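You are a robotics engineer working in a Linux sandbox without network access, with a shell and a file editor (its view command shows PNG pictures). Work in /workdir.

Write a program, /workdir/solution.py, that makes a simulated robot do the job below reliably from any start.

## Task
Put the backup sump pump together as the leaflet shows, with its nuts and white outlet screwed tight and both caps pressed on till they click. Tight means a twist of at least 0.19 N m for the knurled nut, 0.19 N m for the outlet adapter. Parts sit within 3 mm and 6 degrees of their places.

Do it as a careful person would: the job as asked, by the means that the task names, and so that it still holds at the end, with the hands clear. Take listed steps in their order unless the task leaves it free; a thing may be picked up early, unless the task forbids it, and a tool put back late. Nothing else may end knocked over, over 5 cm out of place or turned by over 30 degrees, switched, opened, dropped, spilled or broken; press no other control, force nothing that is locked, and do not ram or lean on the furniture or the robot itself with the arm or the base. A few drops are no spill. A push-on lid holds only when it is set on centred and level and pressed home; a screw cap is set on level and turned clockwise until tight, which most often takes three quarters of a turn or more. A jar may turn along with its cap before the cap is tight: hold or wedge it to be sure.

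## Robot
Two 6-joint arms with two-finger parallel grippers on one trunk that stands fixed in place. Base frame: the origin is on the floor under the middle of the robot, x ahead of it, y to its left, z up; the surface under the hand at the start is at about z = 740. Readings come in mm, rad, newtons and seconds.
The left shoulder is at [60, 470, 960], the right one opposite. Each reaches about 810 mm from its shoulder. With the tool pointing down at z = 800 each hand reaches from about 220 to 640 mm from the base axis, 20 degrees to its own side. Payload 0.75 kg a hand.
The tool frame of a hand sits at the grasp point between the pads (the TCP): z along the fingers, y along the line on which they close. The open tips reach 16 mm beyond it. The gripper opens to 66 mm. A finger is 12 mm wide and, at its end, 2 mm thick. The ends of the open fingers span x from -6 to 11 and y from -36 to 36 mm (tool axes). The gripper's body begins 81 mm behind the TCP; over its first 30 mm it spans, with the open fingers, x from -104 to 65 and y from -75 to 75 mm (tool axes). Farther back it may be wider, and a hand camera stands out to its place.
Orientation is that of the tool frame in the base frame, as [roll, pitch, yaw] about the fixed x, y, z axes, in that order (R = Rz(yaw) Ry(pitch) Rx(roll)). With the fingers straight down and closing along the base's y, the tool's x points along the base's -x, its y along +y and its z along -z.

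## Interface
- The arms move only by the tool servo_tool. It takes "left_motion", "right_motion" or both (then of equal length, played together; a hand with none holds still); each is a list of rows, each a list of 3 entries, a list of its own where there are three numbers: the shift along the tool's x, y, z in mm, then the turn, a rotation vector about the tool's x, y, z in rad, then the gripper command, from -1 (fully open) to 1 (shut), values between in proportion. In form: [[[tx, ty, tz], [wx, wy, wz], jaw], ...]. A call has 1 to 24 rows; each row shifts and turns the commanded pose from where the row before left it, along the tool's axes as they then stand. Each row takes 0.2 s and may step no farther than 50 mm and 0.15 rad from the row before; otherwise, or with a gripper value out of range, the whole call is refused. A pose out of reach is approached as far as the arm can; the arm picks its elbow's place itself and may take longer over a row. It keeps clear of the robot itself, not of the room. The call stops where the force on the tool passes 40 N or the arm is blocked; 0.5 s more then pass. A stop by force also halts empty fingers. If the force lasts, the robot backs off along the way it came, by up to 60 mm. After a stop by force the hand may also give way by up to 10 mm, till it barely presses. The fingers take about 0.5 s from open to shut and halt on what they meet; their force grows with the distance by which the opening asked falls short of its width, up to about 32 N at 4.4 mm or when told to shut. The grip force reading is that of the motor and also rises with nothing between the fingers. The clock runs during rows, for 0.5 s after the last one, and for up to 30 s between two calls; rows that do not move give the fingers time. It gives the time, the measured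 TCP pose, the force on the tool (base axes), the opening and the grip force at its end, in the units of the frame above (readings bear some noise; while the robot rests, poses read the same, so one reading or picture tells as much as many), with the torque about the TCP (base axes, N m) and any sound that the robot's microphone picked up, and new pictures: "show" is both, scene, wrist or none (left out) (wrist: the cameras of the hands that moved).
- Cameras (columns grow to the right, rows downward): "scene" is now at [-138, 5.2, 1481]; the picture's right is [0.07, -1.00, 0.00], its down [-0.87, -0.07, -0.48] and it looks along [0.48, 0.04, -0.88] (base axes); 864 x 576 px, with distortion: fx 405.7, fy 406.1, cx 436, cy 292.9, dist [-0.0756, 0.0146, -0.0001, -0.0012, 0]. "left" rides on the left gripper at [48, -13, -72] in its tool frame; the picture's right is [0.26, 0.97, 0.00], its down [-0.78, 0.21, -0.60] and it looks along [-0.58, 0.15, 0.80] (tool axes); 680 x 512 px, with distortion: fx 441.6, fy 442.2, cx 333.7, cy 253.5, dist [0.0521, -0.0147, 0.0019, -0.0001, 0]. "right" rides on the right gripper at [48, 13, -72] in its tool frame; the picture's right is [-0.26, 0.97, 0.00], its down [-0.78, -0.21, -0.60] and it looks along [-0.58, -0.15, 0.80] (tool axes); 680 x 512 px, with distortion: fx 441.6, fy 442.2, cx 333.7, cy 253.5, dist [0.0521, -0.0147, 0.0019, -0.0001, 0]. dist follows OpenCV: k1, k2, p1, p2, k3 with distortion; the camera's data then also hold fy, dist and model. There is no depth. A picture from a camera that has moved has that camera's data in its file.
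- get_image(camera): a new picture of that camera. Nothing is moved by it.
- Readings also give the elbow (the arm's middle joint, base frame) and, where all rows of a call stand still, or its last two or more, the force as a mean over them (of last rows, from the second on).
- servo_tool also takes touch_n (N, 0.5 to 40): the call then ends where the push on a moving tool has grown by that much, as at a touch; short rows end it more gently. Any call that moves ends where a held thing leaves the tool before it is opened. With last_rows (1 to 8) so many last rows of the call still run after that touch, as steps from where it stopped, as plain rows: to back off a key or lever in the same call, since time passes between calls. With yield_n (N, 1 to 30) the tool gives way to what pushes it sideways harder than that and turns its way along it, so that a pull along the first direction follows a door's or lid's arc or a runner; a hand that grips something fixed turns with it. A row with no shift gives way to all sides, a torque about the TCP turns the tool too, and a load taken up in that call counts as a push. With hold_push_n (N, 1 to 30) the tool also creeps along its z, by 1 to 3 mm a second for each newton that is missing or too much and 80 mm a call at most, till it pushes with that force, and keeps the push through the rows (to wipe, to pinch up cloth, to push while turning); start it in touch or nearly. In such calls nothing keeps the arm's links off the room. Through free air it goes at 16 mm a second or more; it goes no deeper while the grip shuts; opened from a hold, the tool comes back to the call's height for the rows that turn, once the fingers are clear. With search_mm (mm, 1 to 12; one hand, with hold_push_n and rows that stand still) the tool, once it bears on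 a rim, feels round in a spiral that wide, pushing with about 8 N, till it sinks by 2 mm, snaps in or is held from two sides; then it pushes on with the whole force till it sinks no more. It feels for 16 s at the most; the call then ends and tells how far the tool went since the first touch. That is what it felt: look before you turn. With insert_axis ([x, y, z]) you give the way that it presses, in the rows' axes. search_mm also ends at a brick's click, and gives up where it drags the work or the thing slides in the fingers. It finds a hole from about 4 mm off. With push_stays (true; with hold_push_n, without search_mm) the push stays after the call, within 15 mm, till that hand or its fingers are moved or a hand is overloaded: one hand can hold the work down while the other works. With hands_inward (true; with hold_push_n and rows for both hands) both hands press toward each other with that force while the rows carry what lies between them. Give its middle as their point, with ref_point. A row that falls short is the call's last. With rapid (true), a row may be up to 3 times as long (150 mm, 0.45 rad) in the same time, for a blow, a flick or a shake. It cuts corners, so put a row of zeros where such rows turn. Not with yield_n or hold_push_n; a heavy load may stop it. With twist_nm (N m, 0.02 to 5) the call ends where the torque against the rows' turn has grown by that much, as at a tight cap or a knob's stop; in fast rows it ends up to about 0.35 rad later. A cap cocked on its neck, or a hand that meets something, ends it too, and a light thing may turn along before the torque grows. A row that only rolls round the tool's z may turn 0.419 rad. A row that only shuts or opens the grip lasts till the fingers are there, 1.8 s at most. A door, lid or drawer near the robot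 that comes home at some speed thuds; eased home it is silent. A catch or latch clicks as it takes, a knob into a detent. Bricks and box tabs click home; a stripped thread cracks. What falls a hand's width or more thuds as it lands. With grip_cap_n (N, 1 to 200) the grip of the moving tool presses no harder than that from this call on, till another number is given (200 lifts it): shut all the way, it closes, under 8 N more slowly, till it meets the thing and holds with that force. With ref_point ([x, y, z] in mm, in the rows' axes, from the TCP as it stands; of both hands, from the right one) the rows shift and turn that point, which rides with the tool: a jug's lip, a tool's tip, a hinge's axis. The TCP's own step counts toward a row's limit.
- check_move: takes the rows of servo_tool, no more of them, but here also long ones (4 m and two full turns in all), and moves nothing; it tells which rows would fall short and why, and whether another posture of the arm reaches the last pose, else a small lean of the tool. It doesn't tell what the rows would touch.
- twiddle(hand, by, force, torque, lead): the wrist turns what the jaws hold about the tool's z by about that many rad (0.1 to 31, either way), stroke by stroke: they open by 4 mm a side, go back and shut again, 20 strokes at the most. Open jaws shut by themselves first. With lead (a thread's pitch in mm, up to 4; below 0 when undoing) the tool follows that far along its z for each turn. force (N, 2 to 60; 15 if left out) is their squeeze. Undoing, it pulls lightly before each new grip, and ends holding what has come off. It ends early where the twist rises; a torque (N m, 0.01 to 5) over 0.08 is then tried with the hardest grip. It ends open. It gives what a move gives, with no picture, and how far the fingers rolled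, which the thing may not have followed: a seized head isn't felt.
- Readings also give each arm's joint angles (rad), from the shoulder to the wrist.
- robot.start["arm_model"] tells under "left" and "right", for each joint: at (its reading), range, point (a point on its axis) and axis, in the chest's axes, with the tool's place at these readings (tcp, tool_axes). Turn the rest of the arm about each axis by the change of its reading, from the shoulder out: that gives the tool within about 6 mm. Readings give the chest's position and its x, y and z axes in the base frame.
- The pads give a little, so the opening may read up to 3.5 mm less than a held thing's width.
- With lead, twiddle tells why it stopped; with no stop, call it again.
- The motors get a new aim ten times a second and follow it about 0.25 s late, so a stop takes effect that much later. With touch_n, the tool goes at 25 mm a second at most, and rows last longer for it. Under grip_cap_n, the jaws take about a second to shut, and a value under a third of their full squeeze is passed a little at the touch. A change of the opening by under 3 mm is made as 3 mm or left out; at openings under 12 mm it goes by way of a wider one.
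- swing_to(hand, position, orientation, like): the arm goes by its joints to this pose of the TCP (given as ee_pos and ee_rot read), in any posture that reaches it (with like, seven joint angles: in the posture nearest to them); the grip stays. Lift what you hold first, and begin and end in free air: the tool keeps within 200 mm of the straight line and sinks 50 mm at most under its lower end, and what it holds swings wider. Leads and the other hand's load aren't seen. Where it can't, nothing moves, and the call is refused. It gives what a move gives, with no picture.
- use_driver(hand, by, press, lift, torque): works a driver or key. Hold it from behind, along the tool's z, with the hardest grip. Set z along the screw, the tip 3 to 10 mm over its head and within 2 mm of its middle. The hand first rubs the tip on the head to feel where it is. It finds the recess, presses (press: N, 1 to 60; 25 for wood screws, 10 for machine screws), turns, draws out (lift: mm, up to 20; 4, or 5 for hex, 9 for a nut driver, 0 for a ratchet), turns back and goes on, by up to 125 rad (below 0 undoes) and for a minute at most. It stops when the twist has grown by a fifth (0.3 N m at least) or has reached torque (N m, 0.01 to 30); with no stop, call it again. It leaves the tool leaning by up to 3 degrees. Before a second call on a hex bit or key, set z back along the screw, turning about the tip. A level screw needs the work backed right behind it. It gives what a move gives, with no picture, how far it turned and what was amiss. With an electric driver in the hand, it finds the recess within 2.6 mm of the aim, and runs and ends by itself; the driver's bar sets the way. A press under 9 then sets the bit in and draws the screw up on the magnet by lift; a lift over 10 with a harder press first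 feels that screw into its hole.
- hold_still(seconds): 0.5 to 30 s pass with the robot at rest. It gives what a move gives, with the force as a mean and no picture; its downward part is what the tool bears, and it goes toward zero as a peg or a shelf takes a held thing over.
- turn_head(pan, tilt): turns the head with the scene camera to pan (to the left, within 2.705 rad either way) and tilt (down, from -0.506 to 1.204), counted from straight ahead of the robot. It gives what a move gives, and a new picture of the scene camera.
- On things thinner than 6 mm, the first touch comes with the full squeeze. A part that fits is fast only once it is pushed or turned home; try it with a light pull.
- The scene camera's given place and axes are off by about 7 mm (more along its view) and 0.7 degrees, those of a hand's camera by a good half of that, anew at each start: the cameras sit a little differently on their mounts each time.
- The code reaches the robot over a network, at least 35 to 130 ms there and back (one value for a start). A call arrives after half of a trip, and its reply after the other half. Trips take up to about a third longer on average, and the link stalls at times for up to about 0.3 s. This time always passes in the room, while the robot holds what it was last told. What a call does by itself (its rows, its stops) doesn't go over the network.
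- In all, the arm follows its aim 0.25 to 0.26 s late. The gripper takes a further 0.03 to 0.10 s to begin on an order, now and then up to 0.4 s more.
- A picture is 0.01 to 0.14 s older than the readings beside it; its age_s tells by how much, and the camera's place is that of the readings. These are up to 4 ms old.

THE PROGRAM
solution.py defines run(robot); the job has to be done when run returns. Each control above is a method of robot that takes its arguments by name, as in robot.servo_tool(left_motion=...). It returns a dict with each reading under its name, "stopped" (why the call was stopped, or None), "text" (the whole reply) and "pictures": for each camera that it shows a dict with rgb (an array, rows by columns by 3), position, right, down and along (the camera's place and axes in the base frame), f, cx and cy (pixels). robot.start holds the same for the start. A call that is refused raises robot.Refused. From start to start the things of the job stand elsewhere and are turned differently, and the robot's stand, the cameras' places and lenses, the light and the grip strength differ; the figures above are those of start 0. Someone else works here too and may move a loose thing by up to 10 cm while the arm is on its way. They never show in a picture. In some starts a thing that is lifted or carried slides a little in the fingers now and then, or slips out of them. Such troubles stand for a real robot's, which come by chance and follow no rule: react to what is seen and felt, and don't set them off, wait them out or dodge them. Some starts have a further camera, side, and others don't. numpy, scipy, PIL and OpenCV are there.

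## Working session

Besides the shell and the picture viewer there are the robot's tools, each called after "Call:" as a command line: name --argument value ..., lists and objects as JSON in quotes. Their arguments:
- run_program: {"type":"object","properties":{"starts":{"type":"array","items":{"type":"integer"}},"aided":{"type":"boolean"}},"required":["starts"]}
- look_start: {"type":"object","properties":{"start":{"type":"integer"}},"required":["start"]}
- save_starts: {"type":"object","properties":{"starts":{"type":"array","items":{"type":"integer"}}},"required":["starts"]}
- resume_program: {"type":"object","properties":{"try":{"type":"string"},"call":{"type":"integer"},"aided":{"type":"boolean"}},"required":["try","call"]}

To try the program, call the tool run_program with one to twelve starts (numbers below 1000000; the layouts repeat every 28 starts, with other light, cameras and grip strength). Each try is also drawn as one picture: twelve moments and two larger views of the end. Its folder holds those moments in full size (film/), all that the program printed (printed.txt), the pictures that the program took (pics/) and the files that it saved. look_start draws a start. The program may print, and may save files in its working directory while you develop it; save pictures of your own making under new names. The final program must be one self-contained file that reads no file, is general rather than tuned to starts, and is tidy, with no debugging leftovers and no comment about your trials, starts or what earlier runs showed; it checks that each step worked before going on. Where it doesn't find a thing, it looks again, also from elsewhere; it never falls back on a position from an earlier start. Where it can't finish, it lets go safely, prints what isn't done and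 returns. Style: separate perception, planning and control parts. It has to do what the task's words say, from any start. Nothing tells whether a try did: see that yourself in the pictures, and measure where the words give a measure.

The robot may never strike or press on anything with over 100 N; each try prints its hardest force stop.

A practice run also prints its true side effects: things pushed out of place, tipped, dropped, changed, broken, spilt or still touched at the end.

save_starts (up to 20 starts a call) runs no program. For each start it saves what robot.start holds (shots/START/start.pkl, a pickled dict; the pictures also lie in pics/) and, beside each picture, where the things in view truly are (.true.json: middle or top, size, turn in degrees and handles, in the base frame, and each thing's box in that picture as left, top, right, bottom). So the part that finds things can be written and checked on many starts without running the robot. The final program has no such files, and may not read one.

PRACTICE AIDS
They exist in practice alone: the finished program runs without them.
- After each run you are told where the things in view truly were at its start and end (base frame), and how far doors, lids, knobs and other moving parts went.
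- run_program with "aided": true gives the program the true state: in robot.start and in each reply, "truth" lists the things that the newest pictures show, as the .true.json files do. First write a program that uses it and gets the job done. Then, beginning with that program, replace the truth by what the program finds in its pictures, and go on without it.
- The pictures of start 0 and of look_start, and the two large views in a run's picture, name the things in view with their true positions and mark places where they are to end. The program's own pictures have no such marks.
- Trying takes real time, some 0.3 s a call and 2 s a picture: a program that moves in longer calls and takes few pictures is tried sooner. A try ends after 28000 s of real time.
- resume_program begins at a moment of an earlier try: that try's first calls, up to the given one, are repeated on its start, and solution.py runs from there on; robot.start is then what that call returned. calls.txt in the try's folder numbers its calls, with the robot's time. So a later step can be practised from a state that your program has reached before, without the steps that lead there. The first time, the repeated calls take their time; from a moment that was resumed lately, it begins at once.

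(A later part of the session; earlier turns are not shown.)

```bash
cd /workdir/dev; cat src/00_head.py src/10_geometry.py src/20_parts.py
```

```text
"""Assemble the backup sump pump with two soft arms and their hand cameras.

The file has five parts: geometry, the parts of the pump, perception, planning and control.
Lengths are in mm and angles in rad; a pose is a 4 x 4 matrix.
"""
import itertools
from dataclasses import dataclass

import cv2
import numpy as np
from scipy import ndimage
from scipy.optimize import least_squares
from scipy.spatial.distance import cdist
from scipy.spatial.transform import Rotation


# ======================================================================================
# Geometry
# ======================================================================================

X, Y, Z = range(3)
TABLE = 740.0
SIDE = {'left': 1.0, 'right': -1.0}
OTHER = {'left': 'right', 'right': 'left'}
SHOULDER = {hand: np.array([60.0, 470.0 * side, 960.0]) for hand, side in SIDE.items()}
JOINT_AXES = (Z, Y, Y, Z, Y, Z)
JOINT_ORIGINS = ((0, 0, 0), (0, 0, 0), (60, 0, 300), (0, 0, 200), (0, 0, 100), (0, 0, 105))
UPPER_ARM, FOREARM, HAND_LENGTH = np.hypot(60, 300), 300.0, 200.0
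ELBOW_STRAIGHT = np.arctan2(60, 300)
LINK_MASSES = ((1, 0.8, (20, 0, 200)), (2, 0.4, (0, 0, 100)), (3, 0.45, (0, 0, 60)), (5, 0.9, (0, 0, 0)))
FINGERTIP = 16.0
PAD_TIP = np.array([3.0, 0.0, FINGERTIP])
OPEN = 66.0
UP = np.array([0.0, 0.0, 1.0])


def turn(axis, angle):
    angle = np.asarray(angle, float)
    pose = np.tile(np.eye(4), angle.shape + (1, 1))
    i, j = (axis + 1) % 3, (axis + 2) % 3
    pose[..., i, i] = pose[..., j, j] = np.cos(angle)
    pose[..., j, i] = np.sin(angle)
    pose[..., i, j] = -np.sin(angle)
    return pose


def shift(offset):
    offset = np.asarray(offset, float)
    pose = np.tile(np.eye(4), offset.shape[:-1] + (1, 1))
    pose[..., :3, 3] = offset
    return pose


def lift(height):
    return shift(np.multiply.outer(height, (0, 0, 1)))


def inverse(pose):
    return np.linalg.inv(pose)


def carry(pose, points):
    """Points of a frame, in the frame that holds the pose."""
    return points @ np.swapaxes(pose[..., :3, :3], -1, -2) + pose[..., None, :3, 3]


def spot(pose, point):
    return pose[..., :3, :3] @ np.asarray(point, float) + pose[..., :3, 3]


def from_twist(twist):
    pose = shift(twist[:3])
    pose[:3, :3] = Rotation.from_rotvec(twist[3:]).as_matrix()
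    return pose


def to_twist(pose):
    return np.r_[pose[:3, 3], Rotation.from_matrix(pose[:3, :3]).as_rotvec()]


def adjoint(pose):
    """Matrix that takes a twist from a frame into the frame that holds its pose."""
    result = np.kron(np.eye(2), pose[:3, :3])
    result[:3, 3:] = np.cross(pose[:3, 3], pose[:3, :3], axis=0)
    return result


def norm(vectors):
    return np.linalg.norm(vectors, axis=-1)


def unit(vectors):
    return vectors / np.maximum(norm(vectors), 1e-9)[..., None]


def wrap(angle):
    return (angle + np.pi) % (2 * np.pi) - np.pi


def bearing(vector):
    return np.arctan2(vector[..., 1], vector[..., 0])


def heading(angle):
    return np.stack([np.cos(angle), np.sin(angle), 0 * angle], -1)


def tilt_of(pose):
    return np.arccos(np.clip(pose[..., 2, 2], -1, 1))


def pointing(yaw, lean):
    """Tool turned fingers down, closing level, with the fingers leaning towards the bearing yaw."""
    return turn(Z, yaw) @ turn(Y, np.pi - np.asarray(lean))


def link_frames(joints):
    """Frames of the six joints and of the tool, seen from the shoulder."""
    frames, pose = [], np.eye(4)
    for i, (axis, origin) in enumerate(zip(JOINT_AXES, JOINT_ORIGINS)):
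        pose = pose @ shift(origin) @ turn(axis, joints[..., i])
        frames.append(pose)
    return frames + [pose @ lift(HAND_LENGTH - JOINT_ORIGINS[5][2])]


def joints_for(pose):
    """Joint angles, elbow up, for tool poses seen from the shoulder; the elbow is straight if out of reach."""
    wrist = spot(pose, (0, 0, -HAND_LENGTH))
    cosine = (norm(wrist) ** 2 - UPPER_ARM ** 2 - FOREARM ** 2) / (2 * UPPER_ARM * FOREARM)
    bend = np.arccos(np.clip(cosine, -1, 1))
    waist, elbow = bearing(wrist), bend + ELBOW_STRAIGHT
    shoulder = (np.arctan2(norm(wrist[..., :2]), wrist[..., 2]) - ELBOW_STRAIGHT
                - np.arctan2(FOREARM * np.sin(bend), UPPER_ARM + FOREARM * np.cos(bend)))
    rest = turn(Y, -shoulder - elbow) @ turn(Z, -waist) @ pose
    return np.stack([waist, shoulder, elbow, bearing(rest[..., :3, 2]), tilt_of(rest),
                     np.arctan2(rest[..., 2, 1], -rest[..., 2, 0])], -1)


def tip_motion(joints):
    """How the fingertips shift and turn for a turn of each joint."""
    frames = link_frames(joints)
    tip = spot(frames[6], PAD_TIP)
    return np.array([np.r_[np.cross(frame[:3, axis], tip - frame[:3, 3]), frame[:3, axis]]
                     for frame, axis in zip(frames, JOINT_AXES)]).T


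def gravity_torques(joints):
    """Torque in N m that the weight of the arm puts on each joint."""
    frames = link_frames(joints)
    torques = np.zeros(np.shape(joints))
    for link, mass, centre in LINK_MASSES:
        for i in range(link + 1):
            lever, axis = spot(frames[link], centre) - frames[i][..., :3, 3], frames[i][..., :3, JOINT_AXES[i]]
            torques[..., i] += (axis[..., 1] * lever[..., 0] - axis[..., 0] * lever[..., 1]) * mass * 9.81e-3
    return torques


def finger_corners(length):
    """Corners (x, distance outside the opening) of a finger's section at a length from its tip."""
    back, front = -1.8 - 0.354 * length, 8 + 0.204 * length
    inner, outer = 0.097 * length, 2.3 + 0.424 * length
    return np.array([(back, inner), (front, inner), (front, outer), (back, outer)])


def finger_point(side, corner, length, width):
    x, outside = finger_corners(length)[corner]
    return np.array([x, side * (width / 2 + outside), FINGERTIP - length])


def hand_spheres(hand, width):
    """Spheres (x, y, z, radius) that fill the gripper, in the tool frame."""
    spheres = [(x, y, -97, 18) for x in (-8, 8) for y in np.linspace(-63, 63, 6)]
    spheres += [(55, -13 * SIDE[hand], -88, 15), (-82, 0, -125, 30), (-45, 0, -125, 22), (0, 0, -130, 33),
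                (0, 0, -165, 33), (0, 0, -200, 38)]
    for side in (-1, 1):
        spheres += [(x, side * (width / 2 + 21), -64, 15) for x in (-18, 0, 18)]
        for length in (1.5, 5, 9.5, 15, 22, 30, 40, 52, 66):
            (back, inner), _, (front, outer), _ = finger_corners(length)
            radius = (outer - inner) / 2
            spheres += [(x, side * (width / 2 + inner + radius), FINGERTIP - length, radius)
                        for x in np.linspace(back + 0.8 * radius, front - 0.8 * radius, 3)]
    return np.array(spheres)


def corner_distance(a, b):
    """Signed distance from the region where both a and b are negative."""
    return np.hypot(np.maximum(a, 0), np.maximum(b, 0)) + np.minimum(np.maximum(a, b), 0)


# ======================================================================================
# The parts of the pump
# ======================================================================================

MATERIALS = ('table', 'wood', 'mirror', 'dark', 'steel', 'brass', 'white', 'grey', 'green', 'yellow', 'red', 'orange',
             'blue')


class Shape:
    """A rigid thing made of upright bodies of revolution and of boxes.

    A body is (x, y, profile). Its profile names materials and lists (radius, height) corners, from the
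    bottom round the outside to the top. A box is (low corner, high corner, yaw, material). The solids are
    upright tubes (x, y, inner radius, outer radius, bottom, top) that stand in for it in collision checks.
    """

    def __init__(self, *bodies, boxes=(), solids=None):
        faces, rims = [], []
        for x, y, profile in bodies:
            corners, material = [], 0
            for entry in profile:
                if isinstance(entry, str):
                    material = MATERIALS.index(entry)
                else:
                    corners.append((*entry, material))
            faces += [(x, y, *a[:2], *b) for a, b in zip(corners, corners[1:])]
            normals = [unit(np.array([b[1] - a[1], a[0] - b[0]])) for a, b in zip(corners, corners[1:])]
            for corner, below, above in zip(corners, normals[:1] + normals, normals + normals[-1:]):
                if corner[0] > 0 and (below @ above < 0.99 or below is above):
                    rims.append((x, y, *corner[:2], *unit(below + above)))
        self.faces, self.rims = np.array(faces, float).reshape(-1, 7), np.array(rims, float).reshape(-1, 6)
        self.boxes = [(np.array(low, float), np.array(high, float), turn(Z, yaw)[:3, :3]) for low, high, yaw, _ in boxes]
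        self.materials = np.array([face[6] for face in faces] + [MATERIALS.index(box[3]) for box in boxes])
        self.hull = self.outline(np.array([0.0, 0.0, 1e4]), 8.0)[0]
        self.height, self.radius = self.hull[:, 2].max(), norm(self.hull[:, :2]).max()
        self.solids = np.array(solids or [(0, 0, 0, self.radius, 0, self.height)], float)
        self.round = len(bodies) == 1 and not boxes

    def distance(self, points):
        """Signed distance of points from the solids."""
        x, y, z = np.moveaxis(points.astype(np.float32), -1, 0)[..., None]
        cx, cy, inner, outer, low, high = self.solids.astype(np.float32).T
        radius = np.hypot(x - cx, y - cy)
        across = np.maximum(radius - outer, np.where(inner > 0, inner - radius, -np.inf))
        return corner_distance(across, np.maximum(z - high, low - z)).min(-1)

    def cast(self, origin, rays):
        """Distance along each ray to the shape (infinite for a miss) and the face that it meets."""
        x, y, r0, z0, r1, z1, _ = self.faces.T
        ox, oy, (dx, dy, dz) = origin[0] - x, origin[1] - y, rays.T[:, :, None]
        flat = z0 == z1
        with np.errstate(all='ignore'):
            slope = np.where(flat, 0, (r1 - r0) / (z1 - z0))
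            radius = r0 + slope * (origin[2] - z0)
            a, b = dx * dx + dy * dy - (slope * dz) ** 2, ox * dx + oy * dy - radius * slope * dz
            root = np.sqrt(b * b - a * (ox * ox + oy * oy - radius * radius))
            depth = np.full(a.shape, np.inf)
            for t in ((-b - root) / a, (-b + root) / a):
                z = origin[2] + t * dz
                depth = np.where(~flat & (t > 0) & ((z - z0) * (z - z1) <= 0) & (t < depth), t, depth)
            t = (z0 - origin[2]) / dz
            radius = np.hypot(ox + t * dx, oy + t * dy)
            depth = np.where(flat & (t > 0) & ((radius - r0) * (radius - r1) <= 0), t, depth)
            for low, high, axes in self.boxes:
                a, b = (low - origin @ axes) / (rays @ axes), (high - origin @ axes) / (rays @ axes)
                near, far = np.minimum(a, b).max(1), np.maximum(a, b).min(1)
                depth = np.c_[depth, np.where((near < far) & (near > 0), near, np.inf)]
        return depth.min(1), depth.argmin(1)

    def outline(self, eye, step):
        """Points, tangents and outward normals of all lines that may show as edges from the eye."""
        lines = []

        def add(points, tangents, normals):
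            lines.append(np.hstack(np.broadcast_arrays(points, tangents, normals)))

        def add_straight(start, end, normal):
            count = max(1, int(norm(end - start) / step))
            add(start + np.outer((np.arange(count) + 0.5) / count, end - start), unit(end - start), normal)

        for x, y, radius, z, outward, upward in self.rims:
            count = int(np.clip(2 * np.pi * radius / step, 8, 120))
            radial = heading((np.arange(count) + 0.5) * 2 * np.pi / count)
            add((x, y, z) + radius * radial, np.cross(UP, radial), outward * radial + upward * UP)
        for x, y, r0, z0, r1, z1, _ in self.faces:
            outward, upward = unit(np.array([z1 - z0, r0 - r1]))
            sight = eye - (x, y, z0)
            if outward > 0.2 and z1 - z0 > 0.7 * step:
                cosine = (r0 - upward * sight[2] / outward) / max(norm(sight[:2]), 1e-6)
                for radial in heading(bearing(sight) + np.arccos(cosine) * np.array([-1, 1])) if abs(cosine) < 1 else ():
                    add_straight((x, y, z0) + r0 * radial, (x, y, z1) + r1 * radial, outward * radial + upward * UP)
        for low, high, axes in self.boxes:
            for a, b in itertools.combinations(np.array(list(itertools.product((0, 1), repeat=3))), 2):
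                if np.abs(a - b).sum() == 1:
                    add_straight(axes @ np.where(a, high, low), axes @ np.where(b, high, low), axes @ unit(a + b - 1.0))
        return np.hsplit(np.vstack(lines), 3)


def lathe(*profile, solids=None):
    return Shape((0, 0, profile), solids=solids)


STUD_ANGLES = np.radians([90, 210, 330])
STUDS = 64 * heading(STUD_ANGLES)[:, :2]
OUTLET, SOCKET = (118.0, 0.0), (-116.0, 0.0)
PINS = ((-8.0, 0.0), (8.0, 0.0))
PLAIN = ('shaft', 'rack')
IN_RACK = {'shaft': (60.0, 0.0, 4.0), 'rod': (-60.0, 0.0, 4.0)}

SHAPES = {
    'housing': Shape(
        (0, 0, ['dark', (0, 0), (73, 0), (76, 3), (76, 43), (74, 46), (44, 46), (44, 50), (41, 50), (41, 22),
                (4.5, 22), (4.5, 2)]),
        (*OUTLET, ['dark', (0, 0), (25, 0), (25, 50), (19.6, 50), 'brass', (19.6, 60), (17.8, 62), (14.7, 62),
                   (14.7, 42), 'dark', (9, 42), (9, 10)]),
        (*SOCKET, ['dark', (0, 0), (15, 0), (15, 30), (6.5, 30), (4.7, 28.5), (4.7, 5)]),
        *[(x, y, ['dark', (2.8, 46), (2.8, 70), 'steel', (2.8, 83), (2, 84), (0, 84)]) for x, y in STUDS],
        boxes=[((70, -15, 0), (98, 15, 30), 0, 'dark'), ((-105, -9, 0), (-70, 9, 17), 0, 'dark')],
        solids=[(0, 0, 0, 76, 0, 22), (0, 0, 41, 76, 0, 46), (0, 0, 41, 44, 0, 50), (85, 0, 0, 17, 0, 30),
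                (*OUTLET, 0, 25, 0, 42), (*OUTLET, 14.7, 25, 0, 50), (*OUTLET, 14.7, 19.6, 0, 62),
                (*SOCKET, 0, 15, 0, 30), (-82, 0, 0, 10, 0, 17), (-95, 0, 0, 10, 0, 17),
                *[(x, y, 0, 3, 0, 84) for x, y in STUDS]]),
    'shaft': lathe('mirror', (0, 0), (2.7, 0), (4, 1.5), (4, 74.5), 'steel', (2.7, 76), (0, 76)),
    'impeller': lathe('yellow', (4.3, 0), (38, 0), (38, 3), (12, 3), (12, 18), 'mirror', (12, 34), 'dark', (12, 49.5),
                      (10, 52), (4.3, 52), (4.3, 0), solids=[(0, 0, 0, 38, 0, 14), (0, 0, 0, 12, 0, 52)]),
    'ring': lathe('red', (45.7, 0), (53, 0), (53, 6), (45.7, 6), (45.7, 0), solids=[(0, 0, 45.7, 53, 0, 6)]),
    'motor': Shape(
        (0, 0, ['green', (0, 0), (55, 0), (55, 5.5), (28, 5.5), (28, 60), (26, 62), (20, 62), 'dark', (20, 67), (0, 67)]),
        *[(x, y, ['green', (3.3, 0), (10, 0), (10, 20), (3.3, 20), 'dark', (3.3, 0)]) for x, y in STUDS],
        *[(x, y, ['brass', (2.9, 67), (2.9, 73), (0, 73)]) for x, y in PINS],
        solids=[(0, 0, 0, 55, 0, 12), (0, 0, 0, 28, 0, 62), (0, 0, 0, 20, 0, 67), (0, 0, 0, 11, 0, 73),
                *[(x, y, 0, 10, 0, 20) for x, y in STUDS]]),
    'nut': lathe('mirror', (3, 0), (8, 0), (8, 3.9), (12, 3.9), (12, 16.6), 'steel', (3, 16.6), 'dark', (3, 0)),
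    'poppet': lathe('blue', (0, 0), (6.3, 0), (6.3, 8), (13.4, 8), (13.4, 12), (5.9, 12), (5.9, 37), (5, 38), (0, 38),
                    solids=[(0, 0, 0, 13.4, 0, 12), (0, 0, 0, 5.9, 0, 38)]),
    'adapter': lathe('white', (20, 0), (25.8, 0), (25.8, 24), (21.5, 24), (21.5, 47), (18, 47), (17, 45.5), (17, 25),
                     (10.7, 25), 'dark', (10.7, 12), solids=[(0, 0, 0, 25.8, 0, 24), (0, 0, 0, 21.5, 0, 47)]),
    'riser': lathe('grey', (13, 0), (15.5, 0), (16.7, 1.2), (16.7, 78.8), (15.5, 80), (13, 80), (13, 0)),
    'rod': lathe('brass', (0, 0), (2.7, 0), (4, 1.5), (4, 18), (6.2, 18), (6.2, 21), (4, 21), (4, 133.5), (2.7, 135),
                 (0, 135), solids=[(0, 0, 0, 4, 0, 135), (0, 0, 0, 6.2, 18, 21)]),
    'bumper': lathe('dark', (4.3, 0), (11, 0), (11, 14), (4.3, 14), (4.3, 0)),
    'float': lathe('orange', (5.5, 0), (19, 0), (24, 5), (24, 45), (19, 50), (5.5, 50), (5.5, 0)),
    'cap': lathe('dark', (0, 0), (24.7, 0), (24.7, 17), (20, 20), (0, 20)),
    'stop': lathe('red', (0, 0), (10.4, 0), (10.4, 15.5), (8, 19), (0, 19)),
    'rack': Shape(
        (0, 0, ['dark', (7, 22.05), (0, 22.05)]),
        boxes=[((-85, -20, 21.5), (85, 20, 22), 0, 'wood'), ((-85, -20, 0), (85, 20, 21.5), 0, 'table')],
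        solids=[(x, 0, 0, 23, 0, 22) for x in np.linspace(-70, 70, 7)]),
}
```

```bash
cd /workdir/dev; cat src/30_vision.py
```

```text
# ======================================================================================
# Perception: single pictures
# ======================================================================================

# Brightness, red over green and blue over green, as logarithms.
TONE_AXES = np.array([[1 / 3, 1 / 3, 1 / 3], [1, -1, 0], [0, -1, 1]], np.float32)
TONE_WEIGHTS = np.array([0.6, 1.3, 1.3])
# Each material's tone against that of the bench top, and its spread.
TONES, TONE_SPREADS = np.array([
    [(-0.10, 0.00, 0.00), (0.22, 0.025, 0.03)],
    [(0.28, 0.00, 0.01), (0.12, 0.025, 0.03)],
    [(-0.30, 0.00, 0.02), (0.30, 0.04, 0.06)],
    [(-0.93, -0.08, 0.16), (0.38, 0.06, 0.08)],
    [(0.12, -0.10, 0.19), (0.36, 0.05, 0.07)],
    [(-0.50, 0.15, -0.50), (0.48, 0.10, 0.24)],
    [(0.05, -0.08, 0.15), (0.28, 0.035, 0.055)],
    [(-0.10, -0.09, 0.17), (0.24, 0.04, 0.06)],
    [(-0.58, -0.47, 0.13), (0.40, 0.14, 0.07)],
    [(-0.40, 0.24, -0.87), (0.36, 0.09, 0.34)],
    [(-0.52, 0.70, 0.00), (0.32, 0.18, 0.12)],
    [(-0.35, 0.50, -0.40), (0.30, 0.13, 0.18)],
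    [(-0.48, -0.50, 0.66), (0.28, 0.14, 0.12)],
], np.float32).transpose(1, 0, 2)
SHINY = [MATERIALS.index(name) for name in ('mirror', 'steel', 'brass', 'grey')]
MIRROR = MATERIALS.index('mirror')
TONE_LOW, TONE_STEP, TONE_COUNT = np.float32([-2.0, -1.0, -1.8]), np.float32([0.1, 0.02, 0.025]), (32, 116, 120)


def likeness_tables():
    """For each material and each tone, how much that tone speaks for the material, from 0 to 1."""
    tones = TONE_LOW + TONE_STEP * np.indices(TONE_COUNT, np.float32).reshape(3, -1).T
    densities = np.array([(1 + (((tones - tone) / spread) ** 2).sum(1) / 8) ** -5.5 / spread.prod()
                          for tone, spread in zip(TONES, TONE_SPREADS)])
    densities[MIRROR] = 0
    return densities / (0.9 * densities + 0.1 * densities.max(0) + 0.5 * densities[0] * (densities != densities[0]) + 4)


LIKENESS = likeness_tables()


class Picture:
    """One undistorted picture of a hand camera. Poses and points given to it are in the camera's frame."""

    def __init__(self, data):
        self.lens = np.array([[data['f'], 0, data['cx']], [0, data.get('fy', data['f']), data['cy']], [0, 0, 1.0]])
        distortion = np.array(data.get('dist', np.zeros(5)), float)
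        self.rgb = cv2.undistort(np.ascontiguousarray(data['rgb']), self.lens, distortion)
        self.smooth = cv2.GaussianBlur(self.rgb.astype(np.float32), (0, 0), 0.7)
        self.tone = np.log(cv2.GaussianBlur(self.smooth, (0, 0), 0.8) + 12) @ TONE_AXES.T
        self.size = np.array(self.rgb.shape[1::-1])
        inside = cv2.undistort(np.full(self.rgb.shape[:2], 255, np.uint8), self.lens, distortion)
        self.free = cv2.erode(inside, np.ones((5, 5)), borderValue=0) > 250
        self.bench = np.zeros(3, np.float32)
        self.maps = {}
        self.data = data  # dev

    def project(self, points):
        pixels = points @ self.lens.T
        return pixels[..., :2] / np.maximum(pixels[..., 2:], 1e-3)

    def rays(self, pixels):
        return unit(np.c_[pixels, np.ones(len(pixels))] @ np.linalg.inv(self.lens).T)

    def grid(self, step, low=(0, 0), high=None):
        high = self.size if high is None else high
        return np.stack(np.meshgrid(np.arange(low[0], high[0], step), np.arange(low[1], high[1], step)), -1)

    def at(self, layer, pixels):
        index = np.clip(np.rint(pixels), 0, self.size - 1).astype(int)
        return layer[index[..., 1], index[..., 0]]

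    def mark(self, layer, points, margin):
        """Set a layer to 1 within the outline of the points and a margin round it."""
        if points[:, 2].mean() > 10:
            outline = cv2.convexHull(np.clip(self.project(points), -9000, 9000).astype(np.int32))
            cv2.fillConvexPoly(layer, outline, 1)
            cv2.polylines(layer, [outline], True, 1, 2 * margin)

    def hide_fingers(self, mount, width):
        hidden = np.zeros(self.free.shape, np.uint8)
        for side in (-1, 1):
            finger = [finger_point(side, corner, length, width) for corner in range(4) for length in (0, 80)]
            root = [(x, side * (width / 2 + y), z) for y in (8, 34)
                    for x, z in ((15, -32), (26, -44), (30, -56), (30, -70), (-10, -70), (-10, -32))]
            for points in (finger, root):
                self.mark(hidden, carry(inverse(mount), np.array(points, float)), 4)
        self.free &= hidden == 0

    def hide_balls(self, centres, radii):
        hidden = np.zeros(self.free.shape, np.uint8)
        for centre, radius in zip(centres, radii):
            self.mark(hidden, centre + (radius + 2) * heading(np.arange(8) * np.pi / 4), 1)
        self.free &= hidden == 0

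    def likeness(self, material):
        """Map from 0 to 1 of how much each pixel looks like the material."""
        if 'index' not in self.maps:
            index = np.rint((self.tone - self.bench - TONE_LOW) / TONE_STEP).astype(np.int32)
            self.maps['index'] = np.ravel_multi_index(np.moveaxis(index, -1, 0), TONE_COUNT, mode='clip')
        if material not in self.maps:
            self.maps[material] = LIKENESS[material][self.maps['index']]
        return self.maps[material]

    def find_edges(self, pixels, normals, behind, ahead, reach):
        """Offset along each normal to the likeliest edge between two materials, and its strength (0 for none)."""
        line = pixels[:, None] + normals[:, None] * np.arange(-reach - 2, reach + 3)[:, None]
        along = normals[:, None, ::-1] * (1, -1)
        colour = sum(cv2.remap(self.smooth, (line + along * k).astype(np.float32), None, cv2.INTER_LINEAR,
                               borderMode=cv2.BORDER_REPLICATE) for k in (-1.5, 0, 1.5)) / 3
        step = colour[:, 2:] - colour[:, :-2]
        change = (step / ((colour[:, 2:] + colour[:, :-2]) / 2 + 12)) @ TONE_AXES.T * TONE_WEIGHTS
        expected = np.einsum('nsk,nk->ns', change, unit((TONES[ahead] - TONES[behind]) * TONE_WEIGHTS))
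        shading, shiny = np.abs(change[..., 0]), np.isin(behind, SHINY) | np.isin(ahead, SHINY)
        expected = np.where(shiny[:, None], np.maximum(expected, 0.6 * shading), expected)
        contrast = np.where((behind == ahead)[:, None], shading, expected)[:, 1:-1].clip(0)
        size = norm(step)
        peak = (size[:, 1:-1] >= size[:, :-2]) & (size[:, 1:-1] > size[:, 2:]) & self.at(self.free, line[:, 2:-2])
        strength = peak * contrast / (contrast + 0.12)
        offsets = np.arange(-reach, reach + 1)
        best, rows = (strength * np.exp(-(offsets / reach) ** 2)).argmax(1), np.arange(len(pixels))
        before, top, after = (size[rows, best + k] for k in range(3))
        fine = np.clip(0.5 * (before - after) / np.minimum(before - 2 * top + after, -1e-6), -0.5, 0.5)
        return offsets[best] + fine, strength[rows, best] * (strength[rows, best] > 0.13)


def nominal_mount(hand):
    axes = turn(Z, np.radians(-14.8) * SIDE[hand]) @ turn(Y, np.radians(-36.6)) @ turn(Z, np.pi / 2)
    return shift((48, -13 * SIDE[hand], -72)) @ axes


def fit_mount(hand, pictures):
    """The camera's true pose on the tool, from the edges of the open fingers."""
    points, directions, insides = [], [], []
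    for side in (-1, 1):
        for start, end, count in (((0, 0), (1, 0), 5), ((2, 0), (2, 45), 16), ((0, 0), (0, 45), 16)):
            a, b = finger_point(side, *start, OPEN), finger_point(side, *end, OPEN)
            points += list(a + np.outer((np.arange(count) + 0.7) / (count + 0.4), b - a))
            directions += [b - a] * count
            insides += [(0, side * (OPEN / 2 + 6), -12)] * count
    points, directions, insides = np.array(points), np.array(directions), np.array(insides)
    dark, table = np.full(len(points), MATERIALS.index('dark')), np.zeros(len(points), int)

    def mount(error):
        return shift(error[:3]) @ nominal_mount(hand) @ from_twist(np.r_[0, 0, 0, error[3:]])

    def seen(error, what):
        return pictures[0].project(carry(inverse(mount(error)), what))

    error = np.zeros(6)
    for reach in (40, 30, 20, 12, 8, 5, 4):
        pixels = seen(error, points)
        normals = unit(seen(error, points + 0.01 * directions) - pixels)[:, ::-1] * (-1, 1)
        normals *= np.sign(((pixels - seen(error, insides)) * normals).sum(1))[:, None]
        offsets, strengths = np.array([p.find_edges(pixels, normals, dark, table, reach) for p in pictures]).swapaxes(0, 1)
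        weights = strengths * (strengths > 0.55) * pictures[0].at(pictures[0].free, pixels) / max(0.5, reach / 8)

        def misfit(trial):
            moved = ((seen(trial, points) - pixels) * normals).sum(1)
            return np.r_[((moved - offsets) * weights).ravel(), trial / (4, 3, 5, 0.006, 0.006, 0.006)]
        error = least_squares(misfit, error, loss='soft_l1', x_scale='jac').x
    return mount(error)


def cast_scene(scene, rays):
    """Depth, index in the scene (-1 for none), face and material that each ray meets first."""
    depth = np.full(len(rays), np.inf)
    owner, face, material = np.full(len(rays), -1), np.zeros(len(rays), int), np.zeros(len(rays), int)
    for index, (shape, pose) in enumerate(scene):
        middle = spot(pose, (0, 0, shape.height / 2))
        near = np.flatnonzero(middle @ middle - (rays @ middle) ** 2 < shape.radius ** 2 + shape.height ** 2 / 4 + 4)
        if len(near):
            distance, hit = shape.cast(inverse(pose)[:3, 3], rays[near] @ pose[:3, :3])
            first = distance < depth[near]
            near, hit = near[first], hit[first]
            depth[near], owner[near], face[near], material[near] = distance[first], index, hit, shape.materials[hit]
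    return depth, owner, face, material


def visible_edges(picture, shape, pose, others):
    """Edge points of a shape that the picture should show: points, pixels, normals and the materials on both sides."""
    eye = inverse(pose)[:3, 3]
    scene = [(shape, pose)] + others
    points, tangents, outward = shape.outline(eye, 5 * norm(eye - (0, 0, shape.height / 2)) / picture.lens[0, 0])
    placed = carry(pose, points + 0.08 * outward)
    shown = np.flatnonzero((placed[:, 2] > 20) & picture.at(picture.free, picture.project(placed)))
    shown = shown[cast_scene(scene, unit(placed[shown]))[0] > norm(placed[shown])]
    points, pixels = points[shown], picture.project(carry(pose, points[shown]))
    normals = unit(picture.project(carry(pose, points + 0.1 * tangents[shown])) - pixels)[:, ::-1] * (-1, 1)
    beside = np.vstack([pixels + normals * offset for offset in (-0.6, 0.6, -2.2, 2.2)])
    _, owner, face, material = (layer.reshape(4, -1) for layer in cast_scene(scene, picture.rays(beside)))
    face = face + 1000 * owner
    clean = (face[0] != face[1]) & (material[:2] == material[2:]).all(0)
    clean &= (material[0] != material[1]) | (face[:2] == face[2:]).all(0)
    return points[clean], pixels[clean], normals[clean], material[0, clean], material[1, clean]


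def pixel_motion(picture, pose, points, directions):
    """How far each point's pixel moves along a direction for each component of a twist in the shape's frame."""
    placed = carry(pose, points)
    gradient = directions * np.diag(picture.lens)[:2] / placed[:, 2:]
    gradient = np.c_[gradient, -(gradient * placed[:, :2]).sum(1) / placed[:, 2]] @ pose[:3, :3]
    return np.c_[gradient, np.cross(points, gradient)]


@dataclass
class Cover:
    """How well colours agree with a shape's silhouette."""
    score: float = 0.0
    offset: np.ndarray = None
    area: float = 0.0
    share: float = 0.0
    on_bench: float = 0.0


def match_colours(picture, shape, pose, others, reach=0.0):
    """Slide a shape's silhouette by up to reach pixels to where its colours are inside it and not round it."""
    hull = carry(pose, shape.hull)
    if hull[:, 2].max() < 20:
        return Cover()
    corners = picture.project(hull[hull[:, 2] > 10])
    pad = 4 + 0.08 * min(np.ptp(corners, axis=0).max(), 400)
    low, high = np.maximum(corners.min(0) - pad, -reach - 30), np.minimum(corners.max(0) + pad, picture.size + reach + 30)
    if (high - low < 4).any():
        return Cover()
    step = max(1.2, np.sqrt((high - low).prod() / 2500))
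    grid = picture.grid(step, low, high)
    pixels = grid.reshape(-1, 2)
    _, owner, _, material = cast_scene([(shape, pose)] + others, picture.rays(pixels))
    own = owner == 0
    spread = [ndimage.binary_dilation(own.reshape(grid.shape[:2]), iterations=k).ravel() for k in (1, 2 + int(3 / step))]
    band = spread[1] & ~spread[0] & (owner < 0)
    own &= material != MIRROR
    if own.sum() < 8:
        return Cover()
    inside, outside = (np.flatnonzero(mask)[::1 + mask.sum() // 300] for mask in (own, band))
    stride = max(1.0, reach / 10)
    offsets = picture.grid(stride, (-reach, -reach), (reach + 0.5, reach + 0.5)).reshape(-1, 2)

    def mean_likeness(points, materials):
        moved = pixels[points] + offsets[:, None]
        free, value = picture.at(picture.free, moved), np.zeros(moved.shape[:2])
        for kind in np.unique(materials):
            value[:, materials == kind] = picture.at(picture.likeness(kind), moved[:, materials == kind])
        return (value * free).sum(1) / (free.sum(1) + 1e-6), free.sum(1) / max(len(points), 1)

    filled, share = mean_likeness(inside, material[inside])
    spilt, _ = mean_likeness(outside, np.full(len(outside), np.bincount(material[own]).argmax()))
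    score = filled * (1 - 0.8 * spilt)
    best = (score * np.minimum(1, share / max(0.5 * share.max(), 1e-6)) - 0.05 * norm(offsets) / (reach + 1)).argmax()
    on_bench = mean_likeness(outside, np.zeros(len(outside), int))[0][best]
    return Cover(score[best], offsets[best], share[best] * own.sum() * step ** 2, share[best], on_bench)


def match_edges(picture, shape, pose, others, reach=0.0):
    """Slide a shape's edges by up to reach pixels to where the brightness changes most across them."""
    points, pixels, normals, _, _ = visible_edges(picture, shape, pose, others)
    if len(points) < 8:
        return Cover()
    offsets = picture.grid(1.5, (-reach, -reach), (reach + 0.5, reach + 0.5)).reshape(-1, 2)
    moved = pixels + offsets[:, None]
    change = np.abs(picture.at(picture.tone[..., 0], moved + 1.5 * normals) - picture.at(picture.tone[..., 0], moved - 1.5 * normals))
    score = (picture.at(picture.free, moved) * change / (change + 0.06)).mean(1)
    best = (score - 0.1 * (norm(offsets) / (reach + 1)) ** 2).argmax()
    share = picture.at(picture.free, picture.project(carry(pose, shape.hull)) + offsets[best]).mean()
    return Cover(score[best], offsets[best], 20.0 * len(points), share, 1.0)


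@dataclass
class Fit:
    """A shape's pose fitted to edges. The information and the pull are the edges' own, without the prior."""
    pose: np.ndarray
    information: np.ndarray
    pull: np.ndarray
    quality: float
    count: int
    surprise: float


def fit_edges(picture, shape, pose, prior, others, start=np.zeros(6), reach=6):
    """Fit a shape to a picture's edges, given the covariance of its pose; None if too little of it shows."""
    twist, stiffness = start.copy(), np.linalg.inv(prior)
    for reach in [r for r in (20, 13, 8, 5) if r <= reach] + [4, 3, 2]:
        fitted = pose @ from_twist(twist)
        points, pixels, normals, behind, ahead = visible_edges(picture, shape, fitted, others)
        if len(points) < 8:
            return None
        offsets, strengths = picture.find_edges(pixels, normals, behind, ahead, reach)
        motion = pixel_motion(picture, fitted, points, normals)
        blur = np.hypot(0.35, 0.2 * picture.lens[0, 0] / carry(fitted, points)[:, 2])
        faint = np.isin(behind, (0, MIRROR)) & np.isin(ahead, (0, MIRROR))
        step = np.zeros(6)
        for width in (reach, reach / 2, reach / 3, reach / 4):
            misfit = offsets - motion @ step
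            weights = np.where(faint, 0.4, 1) * strengths / (1 + (misfit / np.maximum(width, 1.5 * blur)) ** 2) ** 2
            weights = weights / blur ** 2 / max(1.0, weights.sum() / 14)
            information = motion.T @ (motion * weights[:, None])
            step = np.linalg.solve(information + stiffness, motion.T @ (weights * offsets) - stiffness @ twist)
        twist = twist + step
    misfit = offsets - motion @ step
    importance = np.where(faint | (behind == ahead), 0.3, 1.0)
    quality = importance @ ((strengths > 0) & (np.abs(misfit) < 0.6 + 1.5 * blur)) / importance.sum()
    return Fit(pose @ from_twist(twist), information, motion.T @ (weights * misfit), quality, len(points),
               twist @ stiffness @ twist)


def twist_for_offset(picture, shape, pose, prior, offset):
    """The likeliest twist that moves a shape's middle by an offset in pixels, and that middle's uncertainty."""
    hull = carry(pose, shape.hull)
    shown = (hull[:, 2] > 20) & picture.at(picture.free, picture.project(hull))
    middle = np.tile((shape.hull[shown] if shown.any() else shape.hull).mean(0), (2, 1))
    motion = pixel_motion(picture, pose, middle, np.eye(2))
    spread = motion @ prior @ motion.T
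    return prior @ motion.T @ np.linalg.solve(spread + np.eye(2), offset), np.sqrt(np.linalg.eigvalsh(spread)[-1])
```

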